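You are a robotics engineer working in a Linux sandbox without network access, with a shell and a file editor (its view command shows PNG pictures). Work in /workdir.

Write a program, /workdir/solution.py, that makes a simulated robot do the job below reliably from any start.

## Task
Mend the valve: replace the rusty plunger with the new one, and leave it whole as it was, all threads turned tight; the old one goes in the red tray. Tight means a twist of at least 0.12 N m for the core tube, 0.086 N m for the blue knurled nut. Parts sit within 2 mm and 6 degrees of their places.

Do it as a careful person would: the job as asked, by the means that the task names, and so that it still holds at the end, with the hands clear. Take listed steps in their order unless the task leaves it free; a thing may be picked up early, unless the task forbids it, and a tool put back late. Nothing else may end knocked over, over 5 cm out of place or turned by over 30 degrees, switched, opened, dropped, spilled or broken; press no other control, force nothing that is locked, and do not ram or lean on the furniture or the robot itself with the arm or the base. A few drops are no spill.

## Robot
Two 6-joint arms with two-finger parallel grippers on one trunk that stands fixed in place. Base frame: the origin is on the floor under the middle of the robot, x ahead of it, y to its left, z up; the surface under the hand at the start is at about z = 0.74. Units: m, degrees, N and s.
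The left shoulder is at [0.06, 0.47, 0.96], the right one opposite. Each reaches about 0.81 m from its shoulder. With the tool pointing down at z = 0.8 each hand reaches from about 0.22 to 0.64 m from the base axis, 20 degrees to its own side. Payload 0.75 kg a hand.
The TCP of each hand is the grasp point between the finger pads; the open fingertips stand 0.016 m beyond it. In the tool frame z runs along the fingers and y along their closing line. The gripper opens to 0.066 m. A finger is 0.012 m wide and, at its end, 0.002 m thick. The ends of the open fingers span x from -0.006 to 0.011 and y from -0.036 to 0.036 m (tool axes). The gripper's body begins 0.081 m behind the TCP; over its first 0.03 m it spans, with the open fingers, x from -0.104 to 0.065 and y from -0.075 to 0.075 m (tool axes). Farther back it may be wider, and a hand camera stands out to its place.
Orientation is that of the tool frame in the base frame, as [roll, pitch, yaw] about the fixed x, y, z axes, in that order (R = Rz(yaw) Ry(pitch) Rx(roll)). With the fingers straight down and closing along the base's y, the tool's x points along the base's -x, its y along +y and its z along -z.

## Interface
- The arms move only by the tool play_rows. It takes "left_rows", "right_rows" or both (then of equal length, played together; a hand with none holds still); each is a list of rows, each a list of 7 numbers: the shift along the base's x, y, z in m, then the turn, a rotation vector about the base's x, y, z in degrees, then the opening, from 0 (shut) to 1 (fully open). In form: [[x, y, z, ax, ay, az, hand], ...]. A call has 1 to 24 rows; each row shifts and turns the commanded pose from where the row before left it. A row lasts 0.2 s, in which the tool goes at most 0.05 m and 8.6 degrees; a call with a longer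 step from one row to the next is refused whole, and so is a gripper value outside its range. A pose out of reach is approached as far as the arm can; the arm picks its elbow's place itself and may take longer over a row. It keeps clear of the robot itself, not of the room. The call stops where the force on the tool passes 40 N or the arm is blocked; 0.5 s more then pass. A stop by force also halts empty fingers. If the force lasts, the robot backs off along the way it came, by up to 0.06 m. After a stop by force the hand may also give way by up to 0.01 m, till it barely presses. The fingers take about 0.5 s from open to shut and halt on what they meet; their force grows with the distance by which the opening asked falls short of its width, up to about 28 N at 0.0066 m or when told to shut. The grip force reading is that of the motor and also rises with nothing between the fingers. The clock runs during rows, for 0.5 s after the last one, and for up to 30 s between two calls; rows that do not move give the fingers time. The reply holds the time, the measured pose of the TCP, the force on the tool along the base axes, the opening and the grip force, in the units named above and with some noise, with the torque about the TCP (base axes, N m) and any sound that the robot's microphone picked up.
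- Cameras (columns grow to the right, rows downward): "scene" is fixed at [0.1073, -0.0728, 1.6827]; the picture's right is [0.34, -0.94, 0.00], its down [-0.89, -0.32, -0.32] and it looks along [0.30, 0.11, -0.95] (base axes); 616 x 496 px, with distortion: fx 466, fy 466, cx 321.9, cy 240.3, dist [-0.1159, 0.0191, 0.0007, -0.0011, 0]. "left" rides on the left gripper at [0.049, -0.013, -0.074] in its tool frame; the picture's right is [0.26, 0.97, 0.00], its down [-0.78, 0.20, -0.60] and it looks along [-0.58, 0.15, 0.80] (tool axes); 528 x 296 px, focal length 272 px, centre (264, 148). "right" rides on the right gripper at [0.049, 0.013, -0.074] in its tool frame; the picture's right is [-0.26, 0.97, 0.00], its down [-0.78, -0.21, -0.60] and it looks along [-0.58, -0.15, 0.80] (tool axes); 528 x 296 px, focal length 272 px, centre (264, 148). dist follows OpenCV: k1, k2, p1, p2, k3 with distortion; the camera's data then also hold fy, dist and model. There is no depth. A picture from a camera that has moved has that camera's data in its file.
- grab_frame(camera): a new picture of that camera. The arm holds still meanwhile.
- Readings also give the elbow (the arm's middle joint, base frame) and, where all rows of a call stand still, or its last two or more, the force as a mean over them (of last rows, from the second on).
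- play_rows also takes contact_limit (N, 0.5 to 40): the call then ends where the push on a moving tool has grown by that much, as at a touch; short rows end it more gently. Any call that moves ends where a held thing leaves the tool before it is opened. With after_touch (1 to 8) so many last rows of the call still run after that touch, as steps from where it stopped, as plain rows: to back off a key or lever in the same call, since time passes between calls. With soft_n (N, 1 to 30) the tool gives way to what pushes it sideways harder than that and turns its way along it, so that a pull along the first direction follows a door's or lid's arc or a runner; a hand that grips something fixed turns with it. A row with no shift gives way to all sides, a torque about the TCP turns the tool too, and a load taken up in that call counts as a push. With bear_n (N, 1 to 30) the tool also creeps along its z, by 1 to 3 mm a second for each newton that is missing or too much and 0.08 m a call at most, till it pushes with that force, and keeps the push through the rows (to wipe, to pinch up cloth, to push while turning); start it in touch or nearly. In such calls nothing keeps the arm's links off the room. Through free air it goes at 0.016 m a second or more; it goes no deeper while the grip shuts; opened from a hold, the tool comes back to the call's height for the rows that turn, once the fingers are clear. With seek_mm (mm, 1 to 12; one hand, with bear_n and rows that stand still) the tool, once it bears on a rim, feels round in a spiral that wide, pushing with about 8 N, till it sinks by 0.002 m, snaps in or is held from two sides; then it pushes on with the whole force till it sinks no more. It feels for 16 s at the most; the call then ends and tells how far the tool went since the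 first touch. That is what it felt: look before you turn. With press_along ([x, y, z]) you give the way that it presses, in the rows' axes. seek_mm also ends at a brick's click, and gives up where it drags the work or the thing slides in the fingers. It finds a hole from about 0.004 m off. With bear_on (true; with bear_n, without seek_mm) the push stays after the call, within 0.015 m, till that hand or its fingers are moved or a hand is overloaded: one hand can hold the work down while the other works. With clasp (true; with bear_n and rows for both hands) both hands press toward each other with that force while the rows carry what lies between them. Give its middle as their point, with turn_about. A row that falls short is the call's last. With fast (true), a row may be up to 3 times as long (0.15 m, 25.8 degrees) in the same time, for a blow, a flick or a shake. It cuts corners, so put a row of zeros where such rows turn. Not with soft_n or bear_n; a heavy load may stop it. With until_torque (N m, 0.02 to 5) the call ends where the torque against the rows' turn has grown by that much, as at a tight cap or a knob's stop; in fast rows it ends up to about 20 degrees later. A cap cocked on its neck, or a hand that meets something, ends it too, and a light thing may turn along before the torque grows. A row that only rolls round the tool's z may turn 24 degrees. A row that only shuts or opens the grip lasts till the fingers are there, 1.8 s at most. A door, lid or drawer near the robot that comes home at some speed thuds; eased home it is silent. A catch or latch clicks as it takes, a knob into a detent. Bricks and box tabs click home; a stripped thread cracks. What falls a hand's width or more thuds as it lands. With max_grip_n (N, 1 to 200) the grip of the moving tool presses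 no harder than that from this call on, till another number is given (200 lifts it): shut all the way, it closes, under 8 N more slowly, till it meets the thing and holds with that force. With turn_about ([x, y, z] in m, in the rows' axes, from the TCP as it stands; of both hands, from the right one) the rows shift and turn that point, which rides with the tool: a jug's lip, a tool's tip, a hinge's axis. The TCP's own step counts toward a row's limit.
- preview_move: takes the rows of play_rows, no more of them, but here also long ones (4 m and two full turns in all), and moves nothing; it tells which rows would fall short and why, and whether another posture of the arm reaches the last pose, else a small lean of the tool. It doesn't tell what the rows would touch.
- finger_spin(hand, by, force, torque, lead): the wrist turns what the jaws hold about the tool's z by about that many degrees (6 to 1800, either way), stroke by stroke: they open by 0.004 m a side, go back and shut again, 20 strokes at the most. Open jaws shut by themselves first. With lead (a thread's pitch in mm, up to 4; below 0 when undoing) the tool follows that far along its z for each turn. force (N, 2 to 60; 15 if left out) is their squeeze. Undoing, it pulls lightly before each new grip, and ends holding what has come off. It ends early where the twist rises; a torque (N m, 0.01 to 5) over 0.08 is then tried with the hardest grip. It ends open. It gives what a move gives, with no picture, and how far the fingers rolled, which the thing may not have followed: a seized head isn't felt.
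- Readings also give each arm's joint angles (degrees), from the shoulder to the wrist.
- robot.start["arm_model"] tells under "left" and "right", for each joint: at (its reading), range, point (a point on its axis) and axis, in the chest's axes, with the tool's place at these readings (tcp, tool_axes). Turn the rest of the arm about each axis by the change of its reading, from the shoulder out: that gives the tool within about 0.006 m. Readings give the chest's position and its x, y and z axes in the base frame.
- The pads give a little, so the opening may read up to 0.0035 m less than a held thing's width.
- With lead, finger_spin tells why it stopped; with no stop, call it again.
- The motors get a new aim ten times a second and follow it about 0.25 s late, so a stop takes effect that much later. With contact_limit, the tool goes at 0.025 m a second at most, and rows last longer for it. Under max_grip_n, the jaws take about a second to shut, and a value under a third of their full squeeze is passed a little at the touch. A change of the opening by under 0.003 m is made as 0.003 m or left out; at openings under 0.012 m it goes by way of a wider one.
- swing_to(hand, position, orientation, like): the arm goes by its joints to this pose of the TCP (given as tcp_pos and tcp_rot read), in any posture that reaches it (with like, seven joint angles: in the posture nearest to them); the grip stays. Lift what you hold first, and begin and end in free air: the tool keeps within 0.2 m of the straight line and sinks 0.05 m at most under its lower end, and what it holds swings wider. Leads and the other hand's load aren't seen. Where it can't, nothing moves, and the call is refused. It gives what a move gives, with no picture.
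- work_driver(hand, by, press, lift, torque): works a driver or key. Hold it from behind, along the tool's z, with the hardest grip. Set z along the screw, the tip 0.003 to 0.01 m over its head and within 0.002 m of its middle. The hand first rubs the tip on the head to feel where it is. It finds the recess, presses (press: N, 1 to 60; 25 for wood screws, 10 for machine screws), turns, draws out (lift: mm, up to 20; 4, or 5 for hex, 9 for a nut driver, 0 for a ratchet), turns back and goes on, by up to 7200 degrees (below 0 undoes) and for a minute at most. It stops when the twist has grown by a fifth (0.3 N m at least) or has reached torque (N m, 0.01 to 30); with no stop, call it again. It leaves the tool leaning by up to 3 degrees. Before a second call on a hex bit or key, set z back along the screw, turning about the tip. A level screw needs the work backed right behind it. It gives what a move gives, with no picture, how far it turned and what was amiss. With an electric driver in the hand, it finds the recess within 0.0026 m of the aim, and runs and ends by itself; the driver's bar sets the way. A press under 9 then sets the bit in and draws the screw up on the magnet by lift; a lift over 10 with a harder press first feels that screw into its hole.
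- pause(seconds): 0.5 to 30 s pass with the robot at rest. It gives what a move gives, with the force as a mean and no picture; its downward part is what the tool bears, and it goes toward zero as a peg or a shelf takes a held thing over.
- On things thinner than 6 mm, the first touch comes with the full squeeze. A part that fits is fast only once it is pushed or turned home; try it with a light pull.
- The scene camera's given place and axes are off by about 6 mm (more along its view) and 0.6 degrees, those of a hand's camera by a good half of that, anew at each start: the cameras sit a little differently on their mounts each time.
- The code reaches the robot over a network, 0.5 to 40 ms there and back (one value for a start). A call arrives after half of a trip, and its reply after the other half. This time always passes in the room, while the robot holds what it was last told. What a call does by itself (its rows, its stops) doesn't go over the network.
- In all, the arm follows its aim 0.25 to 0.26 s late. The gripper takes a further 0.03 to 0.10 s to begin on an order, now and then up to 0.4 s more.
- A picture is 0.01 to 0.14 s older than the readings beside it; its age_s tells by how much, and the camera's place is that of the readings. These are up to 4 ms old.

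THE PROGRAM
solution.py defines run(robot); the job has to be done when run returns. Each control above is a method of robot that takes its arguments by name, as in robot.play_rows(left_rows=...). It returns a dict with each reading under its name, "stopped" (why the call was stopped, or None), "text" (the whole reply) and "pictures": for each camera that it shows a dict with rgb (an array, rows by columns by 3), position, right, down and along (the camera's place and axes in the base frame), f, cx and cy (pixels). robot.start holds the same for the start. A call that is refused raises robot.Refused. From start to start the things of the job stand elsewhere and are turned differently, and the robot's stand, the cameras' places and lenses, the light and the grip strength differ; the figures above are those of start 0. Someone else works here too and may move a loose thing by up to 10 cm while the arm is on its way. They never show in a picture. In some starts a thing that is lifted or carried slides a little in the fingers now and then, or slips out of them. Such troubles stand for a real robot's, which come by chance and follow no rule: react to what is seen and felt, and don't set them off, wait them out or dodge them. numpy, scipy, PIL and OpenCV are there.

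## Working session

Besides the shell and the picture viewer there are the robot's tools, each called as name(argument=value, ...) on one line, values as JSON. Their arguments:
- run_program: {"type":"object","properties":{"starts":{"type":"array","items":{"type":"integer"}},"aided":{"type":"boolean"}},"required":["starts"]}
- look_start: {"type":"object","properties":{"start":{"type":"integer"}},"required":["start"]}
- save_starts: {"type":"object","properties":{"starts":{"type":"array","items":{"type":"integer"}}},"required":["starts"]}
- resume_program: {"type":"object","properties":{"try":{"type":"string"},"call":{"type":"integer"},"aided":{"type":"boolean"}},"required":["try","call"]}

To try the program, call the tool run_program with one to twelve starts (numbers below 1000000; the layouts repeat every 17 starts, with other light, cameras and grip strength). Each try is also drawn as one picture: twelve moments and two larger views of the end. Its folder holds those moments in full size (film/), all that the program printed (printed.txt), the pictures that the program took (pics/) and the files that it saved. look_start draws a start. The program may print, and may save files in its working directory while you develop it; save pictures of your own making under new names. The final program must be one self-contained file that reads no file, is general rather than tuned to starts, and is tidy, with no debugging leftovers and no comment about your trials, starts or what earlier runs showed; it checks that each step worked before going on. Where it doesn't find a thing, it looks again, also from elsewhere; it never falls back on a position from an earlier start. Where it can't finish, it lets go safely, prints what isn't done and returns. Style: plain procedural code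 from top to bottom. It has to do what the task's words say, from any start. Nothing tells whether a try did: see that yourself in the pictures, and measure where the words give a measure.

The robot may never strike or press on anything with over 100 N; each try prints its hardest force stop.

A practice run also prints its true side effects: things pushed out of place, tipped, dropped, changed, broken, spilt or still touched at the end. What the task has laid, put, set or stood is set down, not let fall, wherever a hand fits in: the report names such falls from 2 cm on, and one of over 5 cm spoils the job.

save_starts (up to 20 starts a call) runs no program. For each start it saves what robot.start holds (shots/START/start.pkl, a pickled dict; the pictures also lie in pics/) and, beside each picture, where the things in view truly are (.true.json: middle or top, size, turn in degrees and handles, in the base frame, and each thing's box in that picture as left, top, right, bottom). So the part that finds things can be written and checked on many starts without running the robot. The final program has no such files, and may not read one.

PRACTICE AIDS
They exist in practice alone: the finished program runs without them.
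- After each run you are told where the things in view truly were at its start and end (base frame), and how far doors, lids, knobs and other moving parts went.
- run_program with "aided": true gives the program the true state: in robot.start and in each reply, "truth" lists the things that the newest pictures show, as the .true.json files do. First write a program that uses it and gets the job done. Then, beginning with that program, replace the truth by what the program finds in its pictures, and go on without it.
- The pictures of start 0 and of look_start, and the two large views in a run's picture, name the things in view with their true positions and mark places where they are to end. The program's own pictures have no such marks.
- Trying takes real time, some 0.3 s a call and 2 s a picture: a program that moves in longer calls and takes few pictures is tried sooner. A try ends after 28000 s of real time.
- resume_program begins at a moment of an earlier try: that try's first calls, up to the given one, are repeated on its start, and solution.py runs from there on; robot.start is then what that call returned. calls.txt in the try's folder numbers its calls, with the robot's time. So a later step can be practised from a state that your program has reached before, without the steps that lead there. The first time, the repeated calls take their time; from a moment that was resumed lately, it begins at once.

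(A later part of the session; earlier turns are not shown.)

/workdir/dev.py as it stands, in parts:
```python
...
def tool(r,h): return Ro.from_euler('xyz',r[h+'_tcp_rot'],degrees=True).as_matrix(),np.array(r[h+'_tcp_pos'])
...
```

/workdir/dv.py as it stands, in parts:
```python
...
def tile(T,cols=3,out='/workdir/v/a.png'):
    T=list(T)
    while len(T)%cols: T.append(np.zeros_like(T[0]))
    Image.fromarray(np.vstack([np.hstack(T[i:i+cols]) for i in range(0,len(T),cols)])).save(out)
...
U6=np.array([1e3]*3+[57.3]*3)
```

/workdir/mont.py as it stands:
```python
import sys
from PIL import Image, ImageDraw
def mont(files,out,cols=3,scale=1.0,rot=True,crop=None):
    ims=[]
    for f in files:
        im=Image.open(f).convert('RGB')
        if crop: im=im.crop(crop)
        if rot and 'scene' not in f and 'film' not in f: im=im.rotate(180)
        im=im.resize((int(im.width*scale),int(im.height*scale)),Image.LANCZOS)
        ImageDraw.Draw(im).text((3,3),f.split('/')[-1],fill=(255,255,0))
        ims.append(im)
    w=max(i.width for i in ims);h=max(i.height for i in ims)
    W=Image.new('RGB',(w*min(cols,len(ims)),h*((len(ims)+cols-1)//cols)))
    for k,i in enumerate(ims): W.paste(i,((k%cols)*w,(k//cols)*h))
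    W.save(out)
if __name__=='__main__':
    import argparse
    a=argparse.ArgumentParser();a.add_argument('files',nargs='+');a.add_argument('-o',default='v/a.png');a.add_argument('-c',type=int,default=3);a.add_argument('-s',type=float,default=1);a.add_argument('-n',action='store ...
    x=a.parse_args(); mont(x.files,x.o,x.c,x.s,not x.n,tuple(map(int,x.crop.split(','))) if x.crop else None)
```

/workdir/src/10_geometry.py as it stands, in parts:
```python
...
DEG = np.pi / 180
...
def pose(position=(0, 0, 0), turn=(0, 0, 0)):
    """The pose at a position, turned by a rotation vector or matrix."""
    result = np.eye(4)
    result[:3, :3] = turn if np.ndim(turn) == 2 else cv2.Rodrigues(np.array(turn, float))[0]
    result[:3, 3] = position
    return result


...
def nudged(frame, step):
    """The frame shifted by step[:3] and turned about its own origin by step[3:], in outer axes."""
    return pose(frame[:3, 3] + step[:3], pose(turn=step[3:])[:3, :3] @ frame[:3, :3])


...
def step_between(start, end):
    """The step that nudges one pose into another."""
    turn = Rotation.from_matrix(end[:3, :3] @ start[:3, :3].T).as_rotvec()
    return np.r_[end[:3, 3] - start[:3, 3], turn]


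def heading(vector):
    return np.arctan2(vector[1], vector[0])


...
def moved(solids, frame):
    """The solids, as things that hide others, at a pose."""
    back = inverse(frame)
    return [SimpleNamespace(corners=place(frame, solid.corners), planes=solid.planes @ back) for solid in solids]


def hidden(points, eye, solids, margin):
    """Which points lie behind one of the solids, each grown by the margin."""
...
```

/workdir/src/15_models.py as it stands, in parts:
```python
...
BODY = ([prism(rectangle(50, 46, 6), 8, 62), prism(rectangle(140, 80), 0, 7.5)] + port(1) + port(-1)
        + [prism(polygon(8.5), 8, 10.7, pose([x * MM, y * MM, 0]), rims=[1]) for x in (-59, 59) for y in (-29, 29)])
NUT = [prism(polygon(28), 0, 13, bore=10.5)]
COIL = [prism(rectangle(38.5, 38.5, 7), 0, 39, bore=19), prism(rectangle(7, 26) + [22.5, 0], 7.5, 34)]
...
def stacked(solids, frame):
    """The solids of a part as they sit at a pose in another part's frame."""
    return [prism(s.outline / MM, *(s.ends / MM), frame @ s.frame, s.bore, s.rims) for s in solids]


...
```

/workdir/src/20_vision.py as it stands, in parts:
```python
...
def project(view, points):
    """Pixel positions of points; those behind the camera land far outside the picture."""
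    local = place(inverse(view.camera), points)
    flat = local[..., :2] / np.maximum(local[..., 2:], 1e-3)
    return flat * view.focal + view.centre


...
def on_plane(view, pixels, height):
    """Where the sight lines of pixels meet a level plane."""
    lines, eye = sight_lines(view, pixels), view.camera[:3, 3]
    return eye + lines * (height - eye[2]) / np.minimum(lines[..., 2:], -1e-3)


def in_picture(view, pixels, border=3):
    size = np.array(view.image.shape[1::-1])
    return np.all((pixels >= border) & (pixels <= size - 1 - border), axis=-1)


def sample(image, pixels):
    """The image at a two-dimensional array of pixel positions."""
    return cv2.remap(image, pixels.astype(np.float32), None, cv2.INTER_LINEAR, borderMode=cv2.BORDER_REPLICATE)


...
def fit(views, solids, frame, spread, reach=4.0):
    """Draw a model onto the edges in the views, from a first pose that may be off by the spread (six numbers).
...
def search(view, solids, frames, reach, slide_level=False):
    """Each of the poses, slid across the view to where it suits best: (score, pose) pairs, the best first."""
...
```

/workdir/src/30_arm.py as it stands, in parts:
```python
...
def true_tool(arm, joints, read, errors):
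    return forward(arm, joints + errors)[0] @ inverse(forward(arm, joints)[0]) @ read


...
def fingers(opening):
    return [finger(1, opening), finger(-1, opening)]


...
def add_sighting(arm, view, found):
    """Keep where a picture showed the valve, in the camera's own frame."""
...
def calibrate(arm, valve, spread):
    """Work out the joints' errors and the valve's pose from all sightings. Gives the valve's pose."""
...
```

View /workdir/v/a.png

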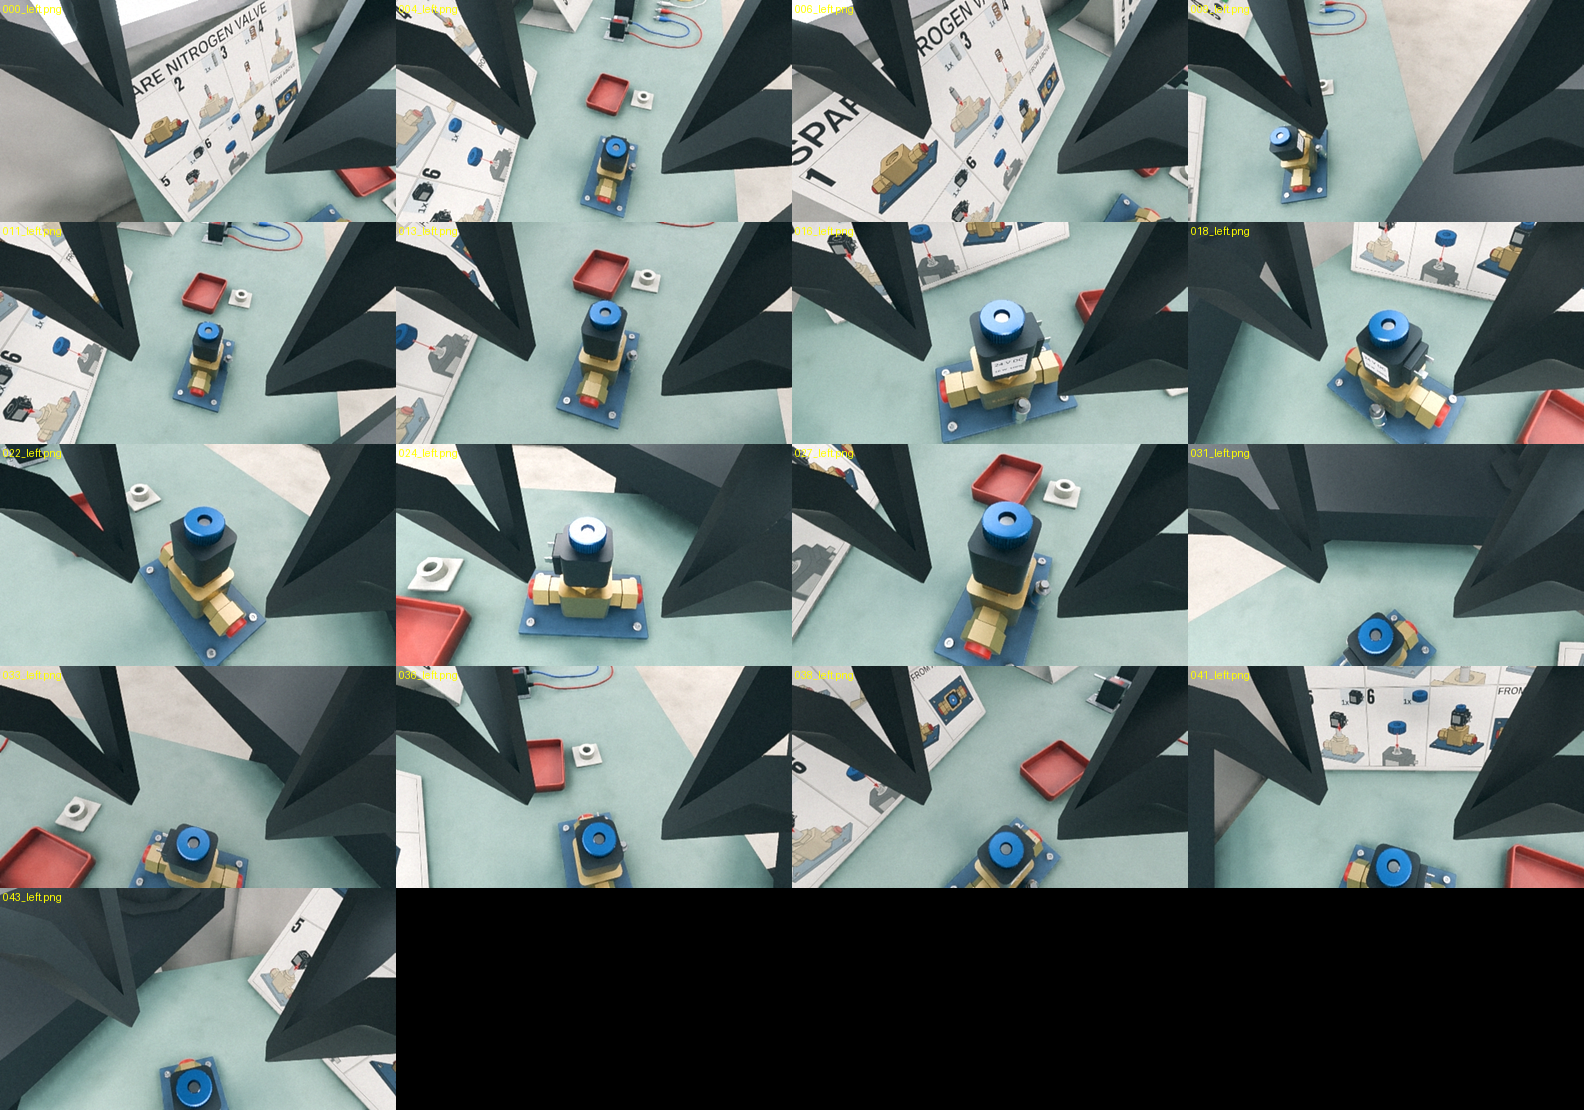

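run_program(starts=[20,31,33,40,47,49], aided=true)

```text
start 20: the program ran to its end; ended at 56 s after 35 calls; force stops 0; side effects: none; picture: runs/030_start20/film.png
truly, at the start (base frame, m): new plunger middle [0.307, 0.2, 0.763], turned 118.0 degrees; black coil middle [0.375, 0.201, 0.834], turned -90.0 degrees; core tube middle [0.375, 0.205, 0.83], turned -90.0 degrees; blue knurled nut middle [0.375, 0.205, 0.86], turned -90.0 degrees; reject tray top [0.446, 0.058, 0.744], turned 113.0 degrees; red plug middle [0.336, -0.369, 0.747], turned -90.0 degrees; blue plug middle [0.336, -0.323, 0.747], turned -90.0 degrees; blue lead middle [0.313, -0.273, 0.746]; wiring chart middle [0.684, -0.395, 0.873], turned -90.0 degrees; red lead middle [0.283, -0.261, 0.745]
truly, at the end (base frame, m): new plunger middle [0.307, 0.2, 0.763], turned 118.0 degrees; black coil middle [0.375, 0.201, 0.834], turned -90.0 degrees; core tube middle [0.375, 0.205, 0.83], turned -90.0 degrees; blue knurled nut middle [0.375, 0.205, 0.86], turned -90.0 degrees; reject tray top [0.446, 0.058, 0.744], turned 113.0 degrees; red tray middle [0.446, 0.058, 0.752], turned 113.0 degrees; plunger holder middle [0.345, 0.015, 0.75], turned -90.0 degrees; blue plug middle [0.336, -0.323, 0.747], turned -90.0 degrees; red plug middle [0.336, -0.369, 0.747], turned -90.0 degrees; blue lead middle [0.313, -0.273, 0.746]; red lead middle [0.283, -0.261, 0.745]; valve leaflet middle [0.678, 0.197, 0.873], turned -99.0 degrees

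start 31: the program ran to its end; ended at 56 s after 35 calls; force stops 0; side effects: none; picture: runs/030_start31/film.png
truly, at the start (base frame, m): new plunger middle [0.465, 0.023, 0.763], turned -151.0 degrees; black coil middle [0.375, 0.151, 0.834], turned -90.0 degrees; core tube middle [0.375, 0.155, 0.83], turned -90.0 degrees; blue knurled nut middle [0.375, 0.155, 0.86], turned -90.0 degrees; reject tray top [0.381, -0.124, 0.744], turned -176.0 degrees; plunger holder middle [0.345, -0.035, 0.75], turned -90.0 degrees; red tray middle [0.381, -0.124, 0.752], turned -176.0 degrees; valve leaflet middle [0.611, 0.123, 0.873], turned -96.0 degrees; red lead middle [0.283, -0.311, 0.745]; blue lead middle [0.313, -0.323, 0.746]
truly, at the end (base frame, m): new plunger middle [0.465, 0.023, 0.763], turned -151.0 degrees; black coil middle [0.375, 0.151, 0.834], turned -90.0 degrees; core tube middle [0.375, 0.155, 0.83], turned -90.0 degrees; blue knurled nut middle [0.375, 0.155, 0.86], turned -90.0 degrees; reject tray top [0.381, -0.124, 0.744], turned -176.0 degrees; valve leaflet middle [0.611, 0.123, 0.873], turned -96.0 degrees; plunger holder middle [0.345, -0.035, 0.75], turned -90.0 degrees; blue lead middle [0.313, -0.323, 0.746]; red lead middle [0.283, -0.311, 0.745]; blue plug middle [0.336, -0.373, 0.747], turned -90.0 degrees; red plug middle [0.336, -0.419, 0.747], turned -90.0 degrees; red tray middle [0.381, -0.124, 0.752], turned -176.0 degrees

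start 33: the program ran to its end; ended at 57 s after 35 calls; force stops 0; side effects: none; picture: runs/030_start33/film.png
truly, at the start (base frame, m): new plunger middle [0.397, 0.223, 0.747], turned -45.0 degrees; black coil middle [0.37, 0.16, 0.834], turned -45.0 degrees; core tube middle [0.368, 0.163, 0.83], turned -45.0 degrees; blue knurled nut middle [0.368, 0.163, 0.86], turned -45.0 degrees; reject tray top [0.51, 0.122, 0.744], turned -93.0 degrees; plunger holder middle [0.481, 0.007, 0.75], turned -45.0 degrees; red tray middle [0.51, 0.122, 0.752], turned -93.0 degrees; valve leaflet middle [0.591, 0.382, 0.873], turned -42.0 degrees
truly, at the end (base frame, m): new plunger middle [0.397, 0.223, 0.747], turned -45.0 degrees; black coil middle [0.37, 0.16, 0.834], turned -45.0 degrees; core tube middle [0.368, 0.163, 0.83], turned -45.0 degrees; blue knurled nut middle [0.368, 0.163, 0.86], turned -45.0 degrees; reject tray top [0.51, 0.122, 0.744], turned -93.0 degrees; red tray middle [0.51, 0.122, 0.752], turned -93.0 degrees; plunger holder middle [0.481, 0.007, 0.75], turned -45.0 degrees; valve leaflet middle [0.591, 0.382, 0.873], turned -42.0 degrees

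start 40: the program ran to its end; ended at 55 s after 35 calls; force stops 0; side effects: none; picture: runs/030_start40/film.png
truly, at the start (base frame, m): new plunger middle [0.328, -0.07, 0.763], turned 57.0 degrees; black coil middle [0.425, 0.101, 0.834], turned -90.0 degrees; core tube middle [0.425, 0.105, 0.83], turned -90.0 degrees; blue knurled nut middle [0.425, 0.105, 0.86], turned -90.0 degrees; reject tray top [0.5, -0.051, 0.744], turned 78.0 degrees; plunger holder middle [0.395, -0.085, 0.75], turned -90.0 degrees; red tray middle [0.5, -0.051, 0.752], turned 78.0 degrees; red lead middle [0.333, -0.361, 0.745]; blue lead middle [0.363, -0.373, 0.746]
truly, at the end (base frame, m): new plunger middle [0.328, -0.07, 0.763], turned 57.0 degrees; black coil middle [0.425, 0.101, 0.834], turned -90.0 degrees; core tube middle [0.425, 0.105, 0.83], turned -90.0 degrees; blue knurled nut middle [0.425, 0.105, 0.86], turned -90.0 degrees; reject tray top [0.5, -0.051, 0.744], turned 78.0 degrees; red tray middle [0.5, -0.051, 0.752], turned 78.0 degrees; plunger holder middle [0.395, -0.085, 0.75], turned -90.0 degrees; red lead middle [0.333, -0.361, 0.745]; blue lead middle [0.363, -0.373, 0.746]; blue plug middle [0.386, -0.423, 0.747], turned -90.0 degrees; valve leaflet middle [0.747, 0.046, 0.873], turned -95.0 degrees; red plug middle [0.386, -0.469, 0.747], turned -90.0 degrees

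start 47: the program ran to its end; ended at 56 s after 35 calls; force stops 0; side effects: none; picture: runs/030_start47/film.png
truly, at the start (base frame, m): new plunger middle [0.365, 0.025, 0.763], turned 104.0 degrees; black coil middle [0.375, 0.151, 0.834], turned -90.0 degrees; core tube middle [0.375, 0.155, 0.83], turned -90.0 degrees; blue knurled nut middle [0.375, 0.155, 0.86], turned -90.0 degrees; reject tray top [0.471, 0.11, 0.744], turned 64.0 degrees; plunger holder middle [0.345, -0.035, 0.75], turned -90.0 degrees; red tray middle [0.471, 0.11, 0.752], turned 64.0 degrees; red lead middle [0.283, -0.311, 0.745]; blue lead middle [0.313, -0.323, 0.746]; valve leaflet middle [0.705, 0.075, 0.873], turned -91.0 degrees
truly, at the end (base frame, m): new plunger middle [0.365, 0.025, 0.763], turned 104.0 degrees; black coil middle [0.375, 0.151, 0.834], turned -90.0 degrees; core tube middle [0.375, 0.155, 0.83], turned -90.0 degrees; blue knurled nut middle [0.375, 0.155, 0.86], turned -90.0 degrees; red tray middle [0.471, 0.11, 0.752], turned 64.0 degrees; plunger holder middle [0.345, -0.035, 0.75], turned -90.0 degrees; blue lead middle [0.313, -0.323, 0.746]; red lead middle [0.283, -0.311, 0.745]; blue plug middle [0.336, -0.373, 0.747], turned -90.0 degrees; red plug middle [0.336, -0.419, 0.747], turned -90.0 degrees; valve leaflet middle [0.705, 0.075, 0.873], turned -91.0 degrees

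start 49: the program ran to its end; ended at 55 s after 35 calls; force stops 0; side effects: none; picture: runs/030_start49/film.png
truly, at the start (base frame, m): new plunger middle [0.283, -0.074, 0.763], turned 60.0 degrees; black coil middle [0.375, 0.151, 0.834], turned -90.0 degrees; core tube middle [0.375, 0.155, 0.83], turned -90.0 degrees; blue knurled nut middle [0.375, 0.155, 0.86], turned -90.0 degrees; reject tray top [0.465, -0.035, 0.744], turned -90.0 degrees; plunger holder middle [0.345, -0.035, 0.75], turned -90.0 degrees; red tray middle [0.465, -0.035, 0.752], turned -90.0 degrees; red lead middle [0.283, -0.311, 0.745]; blue lead middle [0.313, -0.323, 0.746]; valve leaflet middle [0.675, 0.1, 0.873], turned -77.0 degrees; blue plug middle [0.336, -0.373, 0.747], turned -90.0 degrees; red plug middle [0.336, -0.419, 0.747], turned -90.0 degrees
truly, at the end (base frame, m): new plunger middle [0.283, -0.074, 0.763], turned 60.0 degrees; black coil middle [0.375, 0.151, 0.834], turned -90.0 degrees; core tube middle [0.375, 0.155, 0.83], turned -90.0 degrees; blue knurled nut middle [0.375, 0.155, 0.86], turned -90.0 degrees; reject tray top [0.465, -0.035, 0.744], turned -90.0 degrees; plunger holder middle [0.345, -0.035, 0.75], turned -90.0 degrees; red tray middle [0.465, -0.035, 0.752], turned -90.0 degrees; blue lead middle [0.313, -0.323, 0.746]; red lead middle [0.283, -0.311, 0.745]; blue plug middle [0.336, -0.373, 0.747], turned -90.0 degrees; red plug middle [0.336, -0.419, 0.747], turned -90.0 degrees; valve leaflet middle [0.675, 0.1, 0.873], turned -77.0 degrees
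```

```bash
cd /workdir; grep -h mount runs/029*/dev.txt runs/030*/dev.txt | tr '\n' ' '; python3 mont.py $(for r in runs/029_* runs/030_*; do ls $r/pics/*left.png | sed -n 2p; done) -c 3 -s 1
```

```text
mount True mount True mount True mount True mount True mount True mount True mount True mount True mount True mount True mount True 
```

View /workdir/v/a.png

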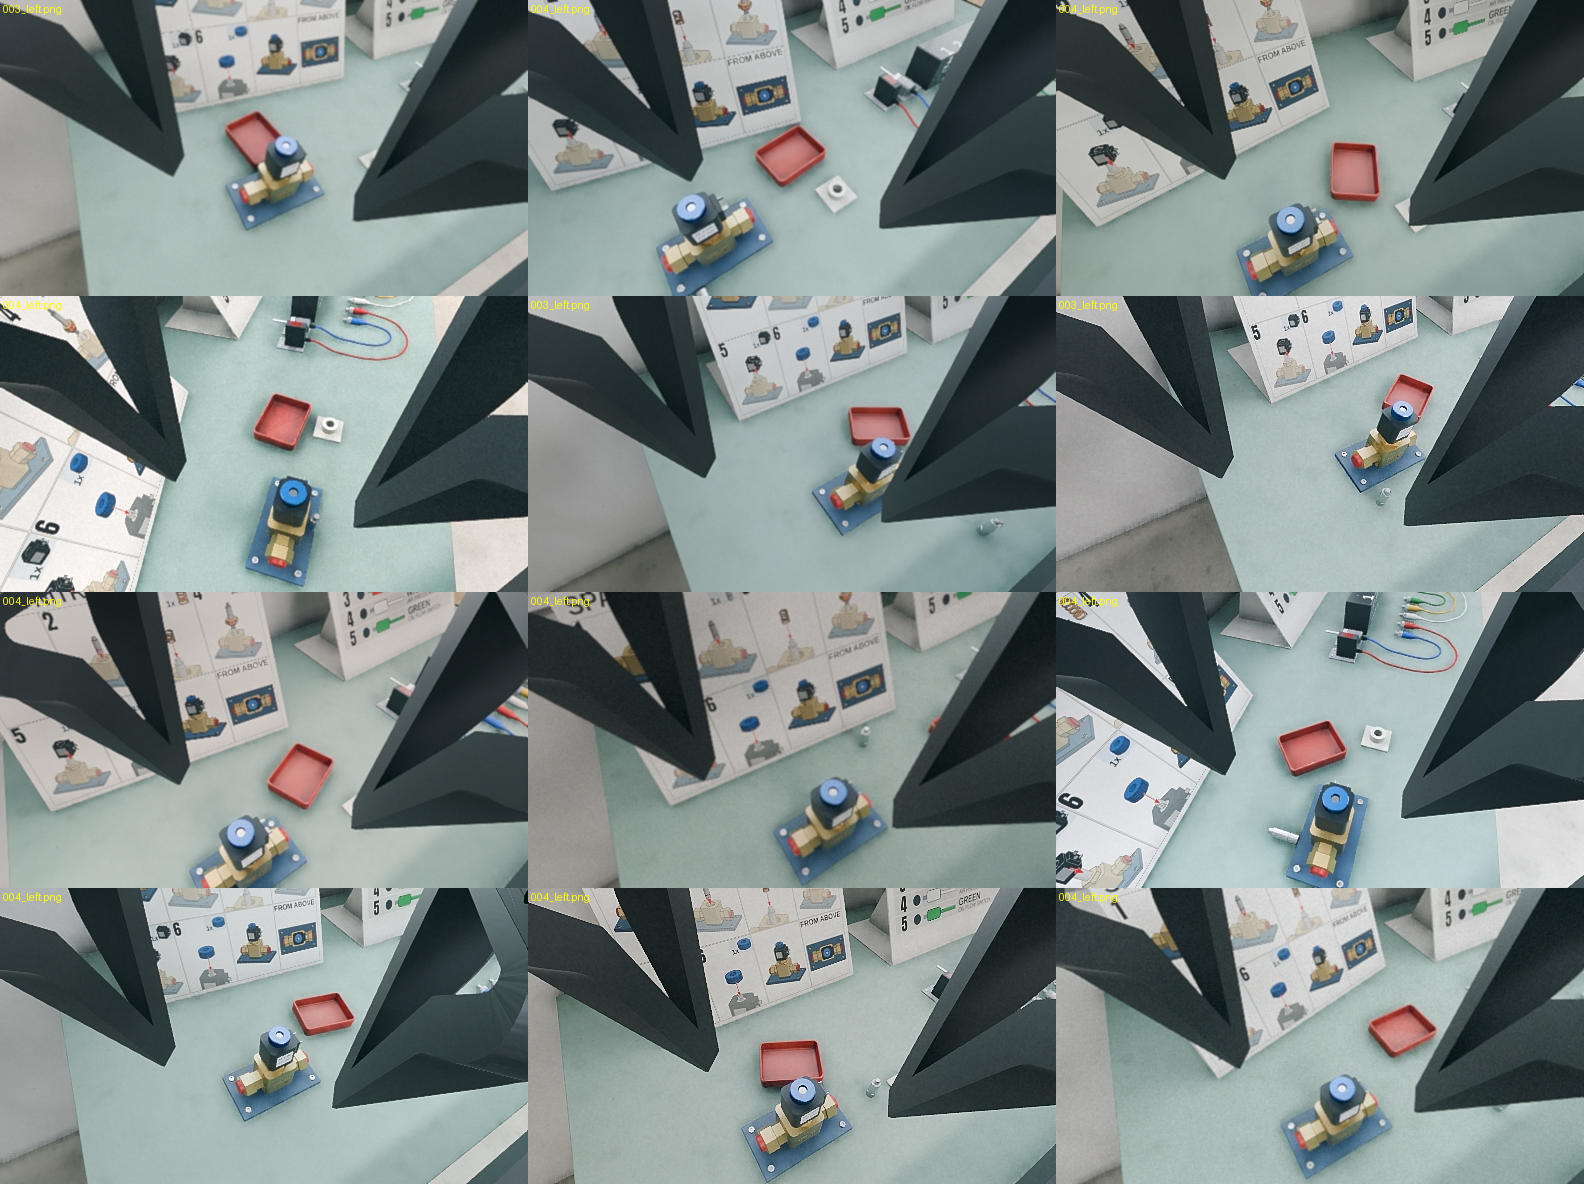

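```bash
cd /workdir; cat >> dv.py <<'E'
def runs(pat): return sorted(glob.glob(f'/workdir/runs/{pat}'))
def load(run):
    d,k=pickle.load(open(f'{run}/a.pkl','rb')); arm=SimpleNamespace(**d); V=[]
    for f in sorted(glob.glob(f'{run}/views/*.pkl')):
        x=pickle.load(open(f,'rb')); x['image']=x['image'].astype(np.float32); x['maps']=None; V.append(SimpleNamespace(**x))
    return arm,V,k
def replace(arm,v):
    v.tool=true_tool(arm,v.joints,v.read,arm.errors); v.camera=v.tool@arm.mount; v.blockers=moved(fingers(v.opening),v.tool); return v
E
cat > t8.py <<'E'
from dv import *
WHOLE=BODY+stacked(COIL,pose([0,0,.074]))+stacked(NUT,pose([0,0,.113]))
def tint(img):
    l=np.log(cv2.GaussianBlur(img,(0,0),1.0)+8); return l[...,0]-l[...,1],l[...,2]-l[...,1],l[...,1]
for run in runs('029*')+runs('030*'):
    arm,V,k=load(run); T=k['truth']; c=T['core tube']; P=pose([*c['centre'][:2],.74],Z*c['yaw']*DEG)
    v=replace(arm,V[0]); r,b,g=tint(v.image)
    m=((r-b>0.35)&(r<0.4)&(b<-0.2)&(g>np.log(60))).astype(np.uint8); m=cv2.morphologyEx(m,cv2.MORPH_CLOSE,np.ones((7,7)))
    n,lab,st,cen=cv2.connectedComponentsWithStats(m); res=[]
    for i in np.argsort(-st[1:,4])[:4]+1:
        if st[i,4]<60: continue
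        p=on_plane(v,cen[i],.74+.04); p[2]=.74
        gs=search(v,WHOLE,[pose(p,Z*a*DEG) for a in range(0,180,10)],22,True)
        fs=[fit([v],WHOLE,fit([v],WHOLE,g_[1],[.02]*3+[.08]*3,5).pose,[.01]*3+[.04]*3,2.5) for g_ in gs[:2]]; f=max(fs,key=lambda f:f.score)
        res.append((st[i,4],round(gs[0][0],2),round(f.score,2),f.count,(step_between(P,f.pose)*U6).round(0) if f.score>.5 else ''))
    print(run[-8:],*res)
E
time python3 t8.py
```

```text
9_start0 (np.int32(473), np.float64(0.29), np.float64(0.6), 336, array([ 16.,  18.,  -7.,  -4.,  -6., 177.])) (np.int32(239), np.float64(0.2), np.float64(0.23), 207, '')
_start12 (np.int32(426), np.float64(0.37), np.float64(0.68), 341, array([  -2.,   15.,   -1.,   -0.,    2., -177.])) (np.int32(356), np.float64(0.26), np.float64(0.33), 147, '') (np.int32(173), np.float64(0.19), np.float64(0.33), 327, '') (np.int32(96), np.float64(0.23), np.float64(0.31), 258, '')
9_start2 (np.int32(446), np.float64(0.27), np.float64(0.67), 337, array([  5.,  12.,  -2.,  -1.,  -3., 178.])) (np.int32(409), np.float64(0.24), np.float64(0.38), 151, '') (np.int32(123), np.float64(0.17), np.float64(0.33), 338, '') (np.int32(92), np.float64(0.21), np.float64(0.3), 258, '')
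9_start5 (np.int32(771), np.float64(0.41), np.float64(0.71), 331, array([ 11., -19.,   2.,  -4.,   3., 179.]))
9_start7 (np.int32(570), np.float64(0.43), np.float64(0.66), 264, array([   9.,   -6.,    4.,    2.,   -2., -178.])) (np.int32(164), np.float64(0.18), np.float64(0.35), 171, '')
9_start9 (np.int32(524), np.float64(0.34), np.float64(0.78), 292, array([ 24.,  10.,  -4.,  -5.,  -4., 180.]))
_start20 (np.int32(499), np.float64(0.31), np.float64(0.63), 284, array([ -18.,   16.,   -7.,   -5.,    1., -176.])) (np.int32(367), np.float64(0.24), np.float64(0.34), 157, '') (np.int32(85), np.float64(0.22), np.float64(0.35), 285, '')
_start31 (np.int32(616), np.float64(0.31), np.float64(0.47), 363, '') (np.int32(399), np.float64(0.19), np.float64(0.27), 312, '') (np.int32(370), np.float64(0.0), np.float64(0.0), 0, '') (np.int32(114), np.float64(0.21), np.float64(0.29), 257, '')
_start33 (np.int32(424), np.float64(0.41), np.float64(0.74), 309, array([  2.,   2.,  -4.,  -1.,  -1., 177.]))
_start40 (np.int32(385), np.float64(0.33), np.float64(0.76), 334, array([ 16.,  19., -12.,  -2.,  -5., 178.]))
_start47 (np.int32(422), np.float64(0.31), np.float64(0.73), 370, array([   5.,   19.,   -6.,   -0.,    4., -179.])) (np.int32(250), np.float64(0.19), np.float64(0.42), 237, '') (np.int32(82), np.float64(0.2), np.float64(0.46), 342, '')
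_start49 (np.int32(425), np.float64(0.35), np.float64(0.62), 374, array([ -3.,   3.,  -1.,   1.,  -1., 179.])) (np.int32(252), np.float64(0.0), np.float64(0.0), 0, '') (np.int32(161), np.float64(0.19), np.float64(0.31), 248, '') (np.int32(72), np.float64(0.19), np.float64(0.34), 338, '')
real	0m7.690s
user	0m7.758s
sys	0m0.108s
```

```bash
cd /workdir; cat > t9.py <<'E'
from dv import *
WHOLE=BODY+stacked(COIL,pose([0,0,.074]))+stacked(NUT,pose([0,0,.113]))
def match(v,solids,frames,reach,spread,level=False,keep=2):
    fs=[fit([v],solids,fit([v],solids,g,spread,5).pose,np.array(spread)/2,2.5) for _,g in search(v,solids,frames,reach,level)[:keep]]
    return max(fs,key=lambda f:f.score)
out={}
for run in runs('029*')+runs('030*'):
    arm,V,k=load(run); T=k['truth']; c=T['core tube']; P=pose([*c['centre'][:2],.74],Z*c['yaw']*DEG)
    arm.reply=None; note=lambda *a:None
    v=replace(arm,V[0]); f=match(v,WHOLE,[nudged(P,np.r_[0,0,0,0,0,a*DEG]) for a in (-5,0,5)],40,[.02]*3+[.08]*3,True)
    W0=pose([*f.pose[:2,3],.74],Z*heading(f.pose[:3,0])); W=f.pose; log=[f'{f.score:.2f}']
    for v in V[3:]:
        replace(arm,v); f=match(v,WHOLE,[nudged(W,np.r_[0,0,0,0,0,a*DEG]) for a in (-4,0,4)],40,[.01]*3+[.06]*3)
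        s=step_between(W,f.pose)*U6; log.append(f'{f.score:.2f}/{np.linalg.norm(s[:3]):.1f}/{np.linalg.norm(s[3:]):.1f}')
        if f.score>.48 and f.count>150: add_sighting(arm,v,f); W=calibrate(arm,W0,[.05,.05,.0015,1e-3,1e-3,.2])
    print(run[-8:],' '.join(log)); print('     ',step_between(P,W)*U6,arm.errors/DEG)
    out[run]=(arm.errors,arm.mount,W)
pickle.dump(out,open('cal.pkl','wb'))
E
time python3 t9.py
```

```text
Traceback (most recent call last):
  File "/workdir/t9.py", line 15, in <module>
    if f.score>.48 and f.count>150: add_sighting(arm,v,f); W=calibrate(arm,W0,[.05,.05,.0015,1e-3,1e-3,.2])
                                                             ~~~~~~~~~^^^^^^^^^^^^^^^^^^^^^^^^^^^^^^^^^^^^^
  File "lib", line 617, in calibrate
  File "lib", line 383, in note
TypeError: 'NoneType' object is not subscriptable

real	0m0.877s
user	0m1.003s
sys	0m0.060s
```

```bash
cd /workdir; sed -i 's/arm.reply=None; note=lambda \*a:None/arm.reply=None; import dv; dv.note=lambda *a:None/' t9.py; time python3 t9.py
```

```text
9_start0 0.65 0.67/6.4/0.5 0.65/1.5/0.1 0.55/0.8/0.4 0.57/0.6/0.3 0.59/0.4/0.2 0.58/0.4/0.1 0.60/0.5/0.1 0.64/0.8/0.3 0.65/0.9/0.5 0.65/1.4/0.3 0.65/0.6/0.3 0.66/1.8/0.2 0.63/1.7/0.3
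      [ 0.81 -8.98 -0.03  0.02 -0.07 -0.62] [-0.56  0.07 -0.68  4.31 -0.5   1.72]
_start12 0.71 0.71/3.9/0.2 0.67/2.3/0.1 0.54/0.9/0.3 0.56/1.0/0.2 0.59/0.6/0.4 0.61/0.3/0.3 0.61/0.6/0.2 0.68/0.5/0.2 0.71/0.9/0.4 0.63/0.8/0.3 0.66/0.5/0.1 0.66/0.7/0.3 0.65/0.6/0.3
      [ 5.23  0.2   0.31  0.02 -0.04  0.21] [-0.33  0.22 -0.54  0.55 -0.67 -3.72]
9_start2 0.72 0.76/3.0/0.2 0.74/2.0/0.2 0.63/2.3/0.6 0.66/0.9/0.3 0.67/0.6/0.1 0.66/0.6/0.3 0.65/0.5/0.1 0.68/1.1/0.2 0.69/0.8/0.4 0.68/1.0/0.4 0.68/0.8/0.1 0.72/0.7/0.2 0.68/0.9/0.4
      [ 3.59 -4.01  0.47  0.15 -0.34 -0.43] [ 0.07 -0.21 -0.2   1.32 -1.13  1.03]
9_start5 0.75 0.77/4.4/0.3 0.74/0.7/0.1 0.66/1.5/0.3 0.61/0.8/0.4 0.63/0.8/0.2 0.71/0.6/0.3 0.62/0.4/0.2 0.72/1.7/0.3 0.73/0.5/0.3 0.74/0.8/0.2 0.72/0.9/0.3 0.74/0.7/0.2 0.75/0.5/0.4
      [-11.76  -2.59  -0.35  -0.03   0.    -0.25] [-0.04  0.03  0.04  0.78  2.9   0.88]
9_start7 0.72 0.70/5.5/0.8 0.64/1.7/0.1 0.63/1.3/0.3 0.63/1.1/0.3 0.63/0.3/0.1 0.62/0.2/0.2 0.62/0.8/0.2 0.68/0.9/0.3 0.69/0.9/0.3 0.72/1.2/0.4 0.68/0.4/0.3 0.74/1.3/0.2 0.70/0.6/0.3
      [-4.1   0.88  0.29  0.03 -0.12 -0.02] [-0.19 -0.36  0.31  0.31  1.24 -1.68]
9_start9 0.82 0.77/8.6/0.8 0.73/1.3/0.1 0.71/2.5/0.5 0.72/0.4/0.3 0.70/0.5/0.3 0.69/1.3/0.2 0.69/0.6/0.2 0.75/0.6/0.2 0.73/0.8/0.5 0.74/0.3/0.7 0.68/0.3/0.1 0.77/0.7/0.1 0.75/1.1/0.2
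      [-5.9  -5.56 -1.63 -0.06  0.   -0.25] [-0.85 -0.29  0.47  3.73  0.54 -1.19]
_start20 0.69 0.74/7.1/0.6 0.71/2.5/0.1 0.61/1.7/0.5 0.63/1.1/0.5 0.65/0.4/0.3 0.64/0.5/0.2 0.62/0.4/0.1 0.73/0.2/0.2 0.69/1.1/0.3 0.69/1.0/0.3 0.63/0.9/0.1 0.69/1.0/0.3 0.71/0.6/0.4
      [14.69  4.47  0.16  0.11 -0.12  0.54] [ 0.05  0.04 -0.45 -1.87 -2.85 -3.03]
_start31 0.62 0.66/4.8/0.6 0.64/0.6/0.2 0.54/1.8/0.4 0.54/1.7/0.4 0.55/1.2/0.5 0.54/1.3/0.1 0.58/1.0/0.2 0.64/0.8/0.1 0.64/1.0/0.2 0.63/0.9/0.3 0.61/1.2/0.2 0.71/2.1/0.4 0.66/0.7/0.2
      [ 1.57  6.08  0.25 -0.54  0.27  1.  ] [ 0.22  0.18  0.13 -3.78  0.67  1.16]
_start33 0.80 0.80/3.1/0.1 0.75/2.6/0.1 0.71/0.8/0.3 0.66/0.6/0.2 0.69/0.9/0.2 0.71/0.2/0.2 0.70/0.4/0.1 0.75/1.4/0.2 0.74/1.2/0.2 0.74/2.0/0.3 0.68/0.8/0.2 0.73/0.4/0.2 0.77/0.3/0.3
      [ 1.46 -3.11  0.68  0.06 -0.09 -0.29] [ 0.09  0.21 -0.8   0.78  0.26  3.03]
_start40 0.80 0.77/5.0/0.4 0.73/1.2/0.1 0.65/3.9/0.4 0.71/2.0/0.4 0.70/0.8/0.3 0.71/0.4/0.3 0.68/0.4/0.2 0.71/0.6/0.2 0.75/1.5/0.4 0.71/1.9/0.3 0.73/0.4/0.1 0.75/0.2/0.1 0.70/0.4/0.3
      [ 2.37 -7.21 -5.65 -0.1  -0.01 -0.53] [-0.58 -0.24  0.22  3.43 -1.6   0.44]
_start47 0.77 0.79/2.7/0.3 0.76/1.8/0.1 0.69/2.0/0.3 0.73/1.2/0.4 0.72/0.3/0.3 0.69/0.4/0.1 0.71/0.6/0.1 0.73/0.8/0.3 0.75/1.0/0.4 0.72/1.3/0.3 0.71/0.6/0.2 0.72/0.7/0.2 0.78/0.9/0.4
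      [ 6.33 -3.5   1.15 -0.01 -0.02 -0.18] [-0.33  0.13 -0.64  1.72 -1.39 -1.21]
_start49 0.68 0.71/2.6/0.1 0.70/0.8/0.2 0.60/2.1/0.5 0.62/1.3/0.5 0.62/0.7/0.2 0.61/0.7/0.3 0.63/0.6/0.2 0.69/0.3/0.1 0.65/1.0/0.3 0.69/1.6/0.4 0.64/0.4/0.1 0.69/1.5/0.3 0.69/0.6/0.3
      [ 3.34 -0.95  0.14 -0.09  0.05 -0.09] [ 0.05  0.13 -0.23 -0.11 -0.73  0.99]
real	2m21.826s
user	2m21.649s
sys	0m0.340s
```

```bash
cd /workdir; cat > t10.py <<'E'
from dv import *
C=pickle.load(open('cal.pkl','rb'))
def tints(view):
    l=np.log(cv2.GaussianBlur(view.image,(0,0),1.0)+8); return np.dstack([l[...,0]-l[...,1],l[...,2]-l[...,1],l[...,1]])
T=[]
for run in runs('029*')+runs('030*'):
    arm,V,k=load(run); arm.errors,arm.mount,W=C[run]
    g=np.arange(-.45,.45,.005); G=W[:3,3]+np.dstack([*np.meshgrid(g,g,indexing='ij'),np.zeros((len(g),len(g)))]); r=np.linalg.norm(G-W[:3,3],axis=2)
    S=[]
    for v in V:
        replace(arm,v); px=project(v,G); ok=in_picture(v,px)&~hidden(G.reshape(-1,3),v.camera[:3,3],v.blockers,.002).reshape(r.shape)
        S.append(np.where(ok[...,None],sample(tints(v),px),np.nan))
    S=np.array(S); t=np.nanmedian(S[:,(r>.085)&(r<.15)].reshape(-1,3),0)
    d=S-t; like=(np.linalg.norm(d[...,:2],axis=-1)<.055)&(abs(d[...,2])<.8); seen=~np.isnan(d[...,0])
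    frac=like.sum(0)/np.maximum(seen.sum(0),1)
    print(run[-8:],t,np.exp(t[2]))
    im=np.dstack([frac>.3,frac,frac])*255; im[seen.sum(0)==0]=(0,0,120)
    T.append(cv2.resize(im.astype(np.uint8)[::-1,::-1],None,fx=2,fy=2,interpolation=cv2.INTER_NEAREST))
tile(T,4)
E
time python3 t10.py
```

```text
9_start0 [-0.08 -0.02  5.35] 210.5907
_start12 [-0.11 -0.01  5.14] 171.32753
9_start2 [-0.1  -0.03  5.21] 183.93938
9_start5 [-0.12 -0.03  5.32] 204.28189
9_start7 [-0.1  -0.01  5.24] 188.28755
9_start9 [-0.08 -0.01  5.31] 201.87259
_start20 [-0.06 -0.03  5.28] 195.95825
_start31 [-0.09 -0.03  5.16] 173.34584
_start33 [-0.11 -0.    5.3 ] 200.47694
_start40 [-0.1  -0.01  5.26] 191.72627
_start47 [-0.07 -0.02  5.21] 182.91742
_start49 [-0.09 -0.02  5.29] 198.83195
real	0m3.024s
user	0m5.754s
sys	0m0.112s
```

View /workdir/v/a.png

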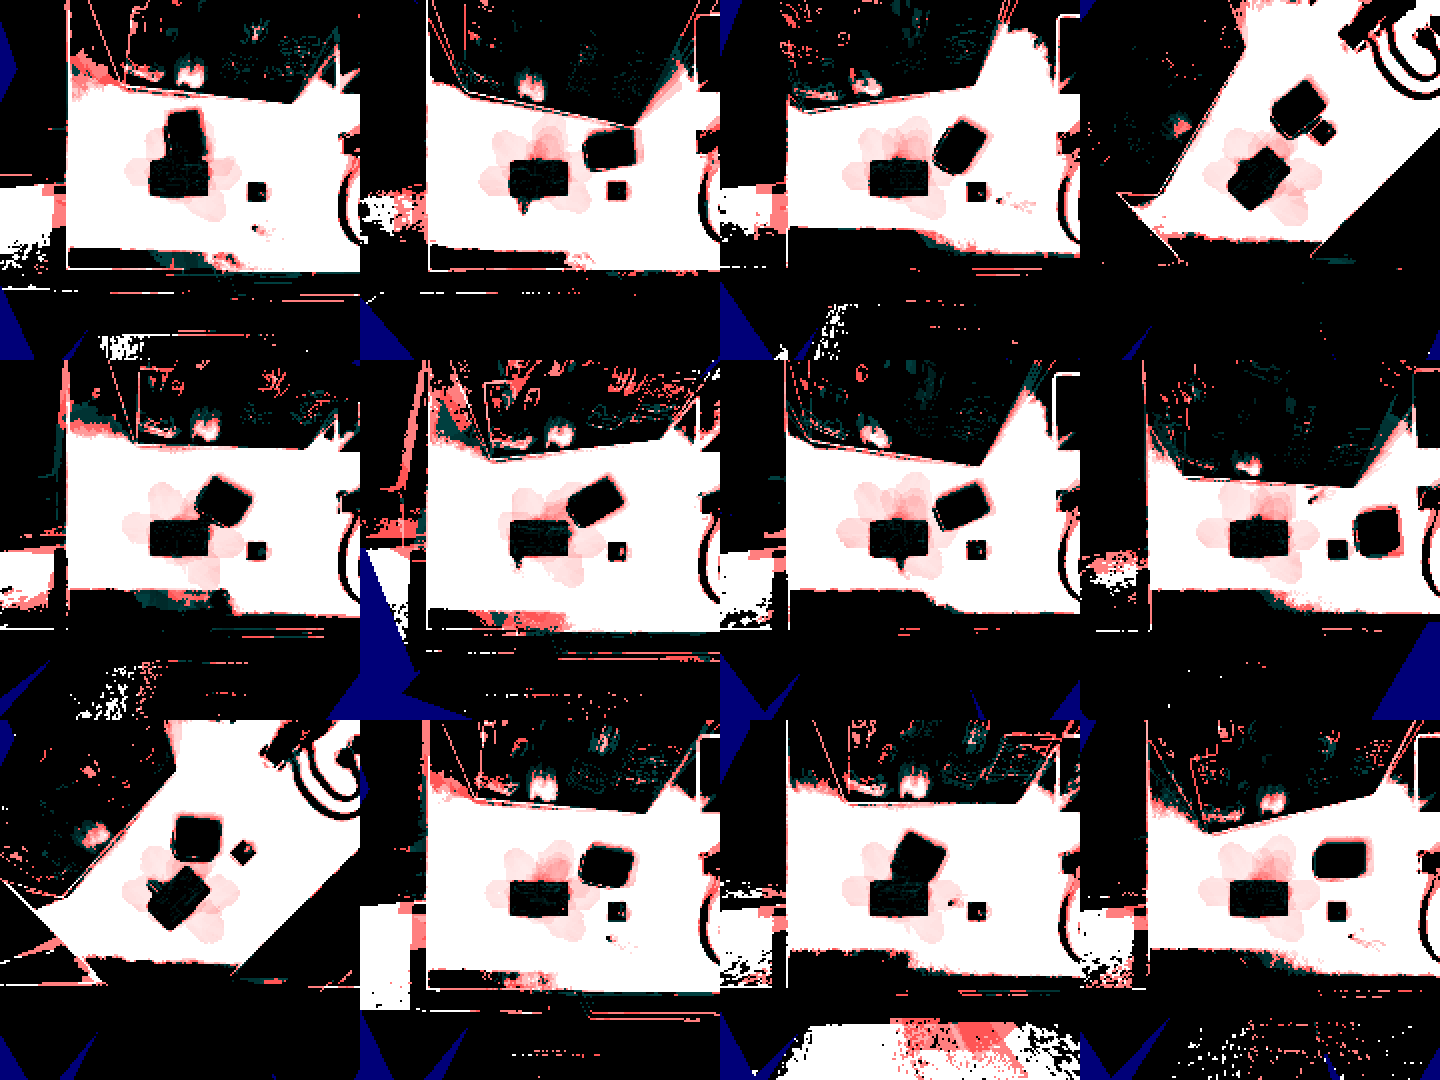

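```bash
cd /workdir; ls runs/020_start1/pics/*left.png | wc -l; cat > t11.py <<'E'
from dv import *
def colours(img):
    l=np.log(cv2.GaussianBlur(img,(0,0),1.0)+8); g=l[...,1]
    around=np.log(cv2.medianBlur(np.clip(img[...,1],0,255).astype(np.uint8),31)+8.)
    return l[...,0]-g,l[...,2]-g,g,g-around
def masks(img):
    r,b,g,c=colours(img)
    return dict(brass=(r-b>0.3)&(r<0.25)&(b<-0.18)&(g>4.1),red=(r>0.3)&(b>-0.12),blue=(b>0.2)&(r<-0.2),dark=(g<4.5)&(abs(r)<.25)&(abs(b)<.22),rust=(r>0.16)&(b<-0.12)&(r>-0.6*b),steel=(abs(c)>0.13)&(r>-0.2)&(r<0.07)&(abs(b)<0.12))
COL=dict(brass=(255,200,0),red=(255,0,0),blue=(0,0,255),dark=(0,0,0),rust=(160,60,200),steel=(0,255,255))
F=sorted(glob.glob('runs/015_start1/pics/*left.png')); F2=sorted(glob.glob('runs/020_start1/pics/*left.png'))
files=[F[2],F[-1],F2[len(F2)//2],sorted(glob.glob('runs/030_start31/pics/*left.png'))[14],sorted(glob.glob('runs/029_start5/pics/*left.png'))[6],sorted(glob.glob('runs/030_start20/pics/*left.png'))[7]]
T=[]
for f in files:
    img=np.array(Image.open(f).convert('RGB')).astype(np.float32); o=np.full(img.shape,200,np.uint8)
    for k,m in masks(img).items(): o[m]=COL[k]
    T+=[img.astype(np.uint8)[::-1,::-1],o[::-1,::-1]]
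tile(T,4)
E
python3 t11.py
```

```text
12
```

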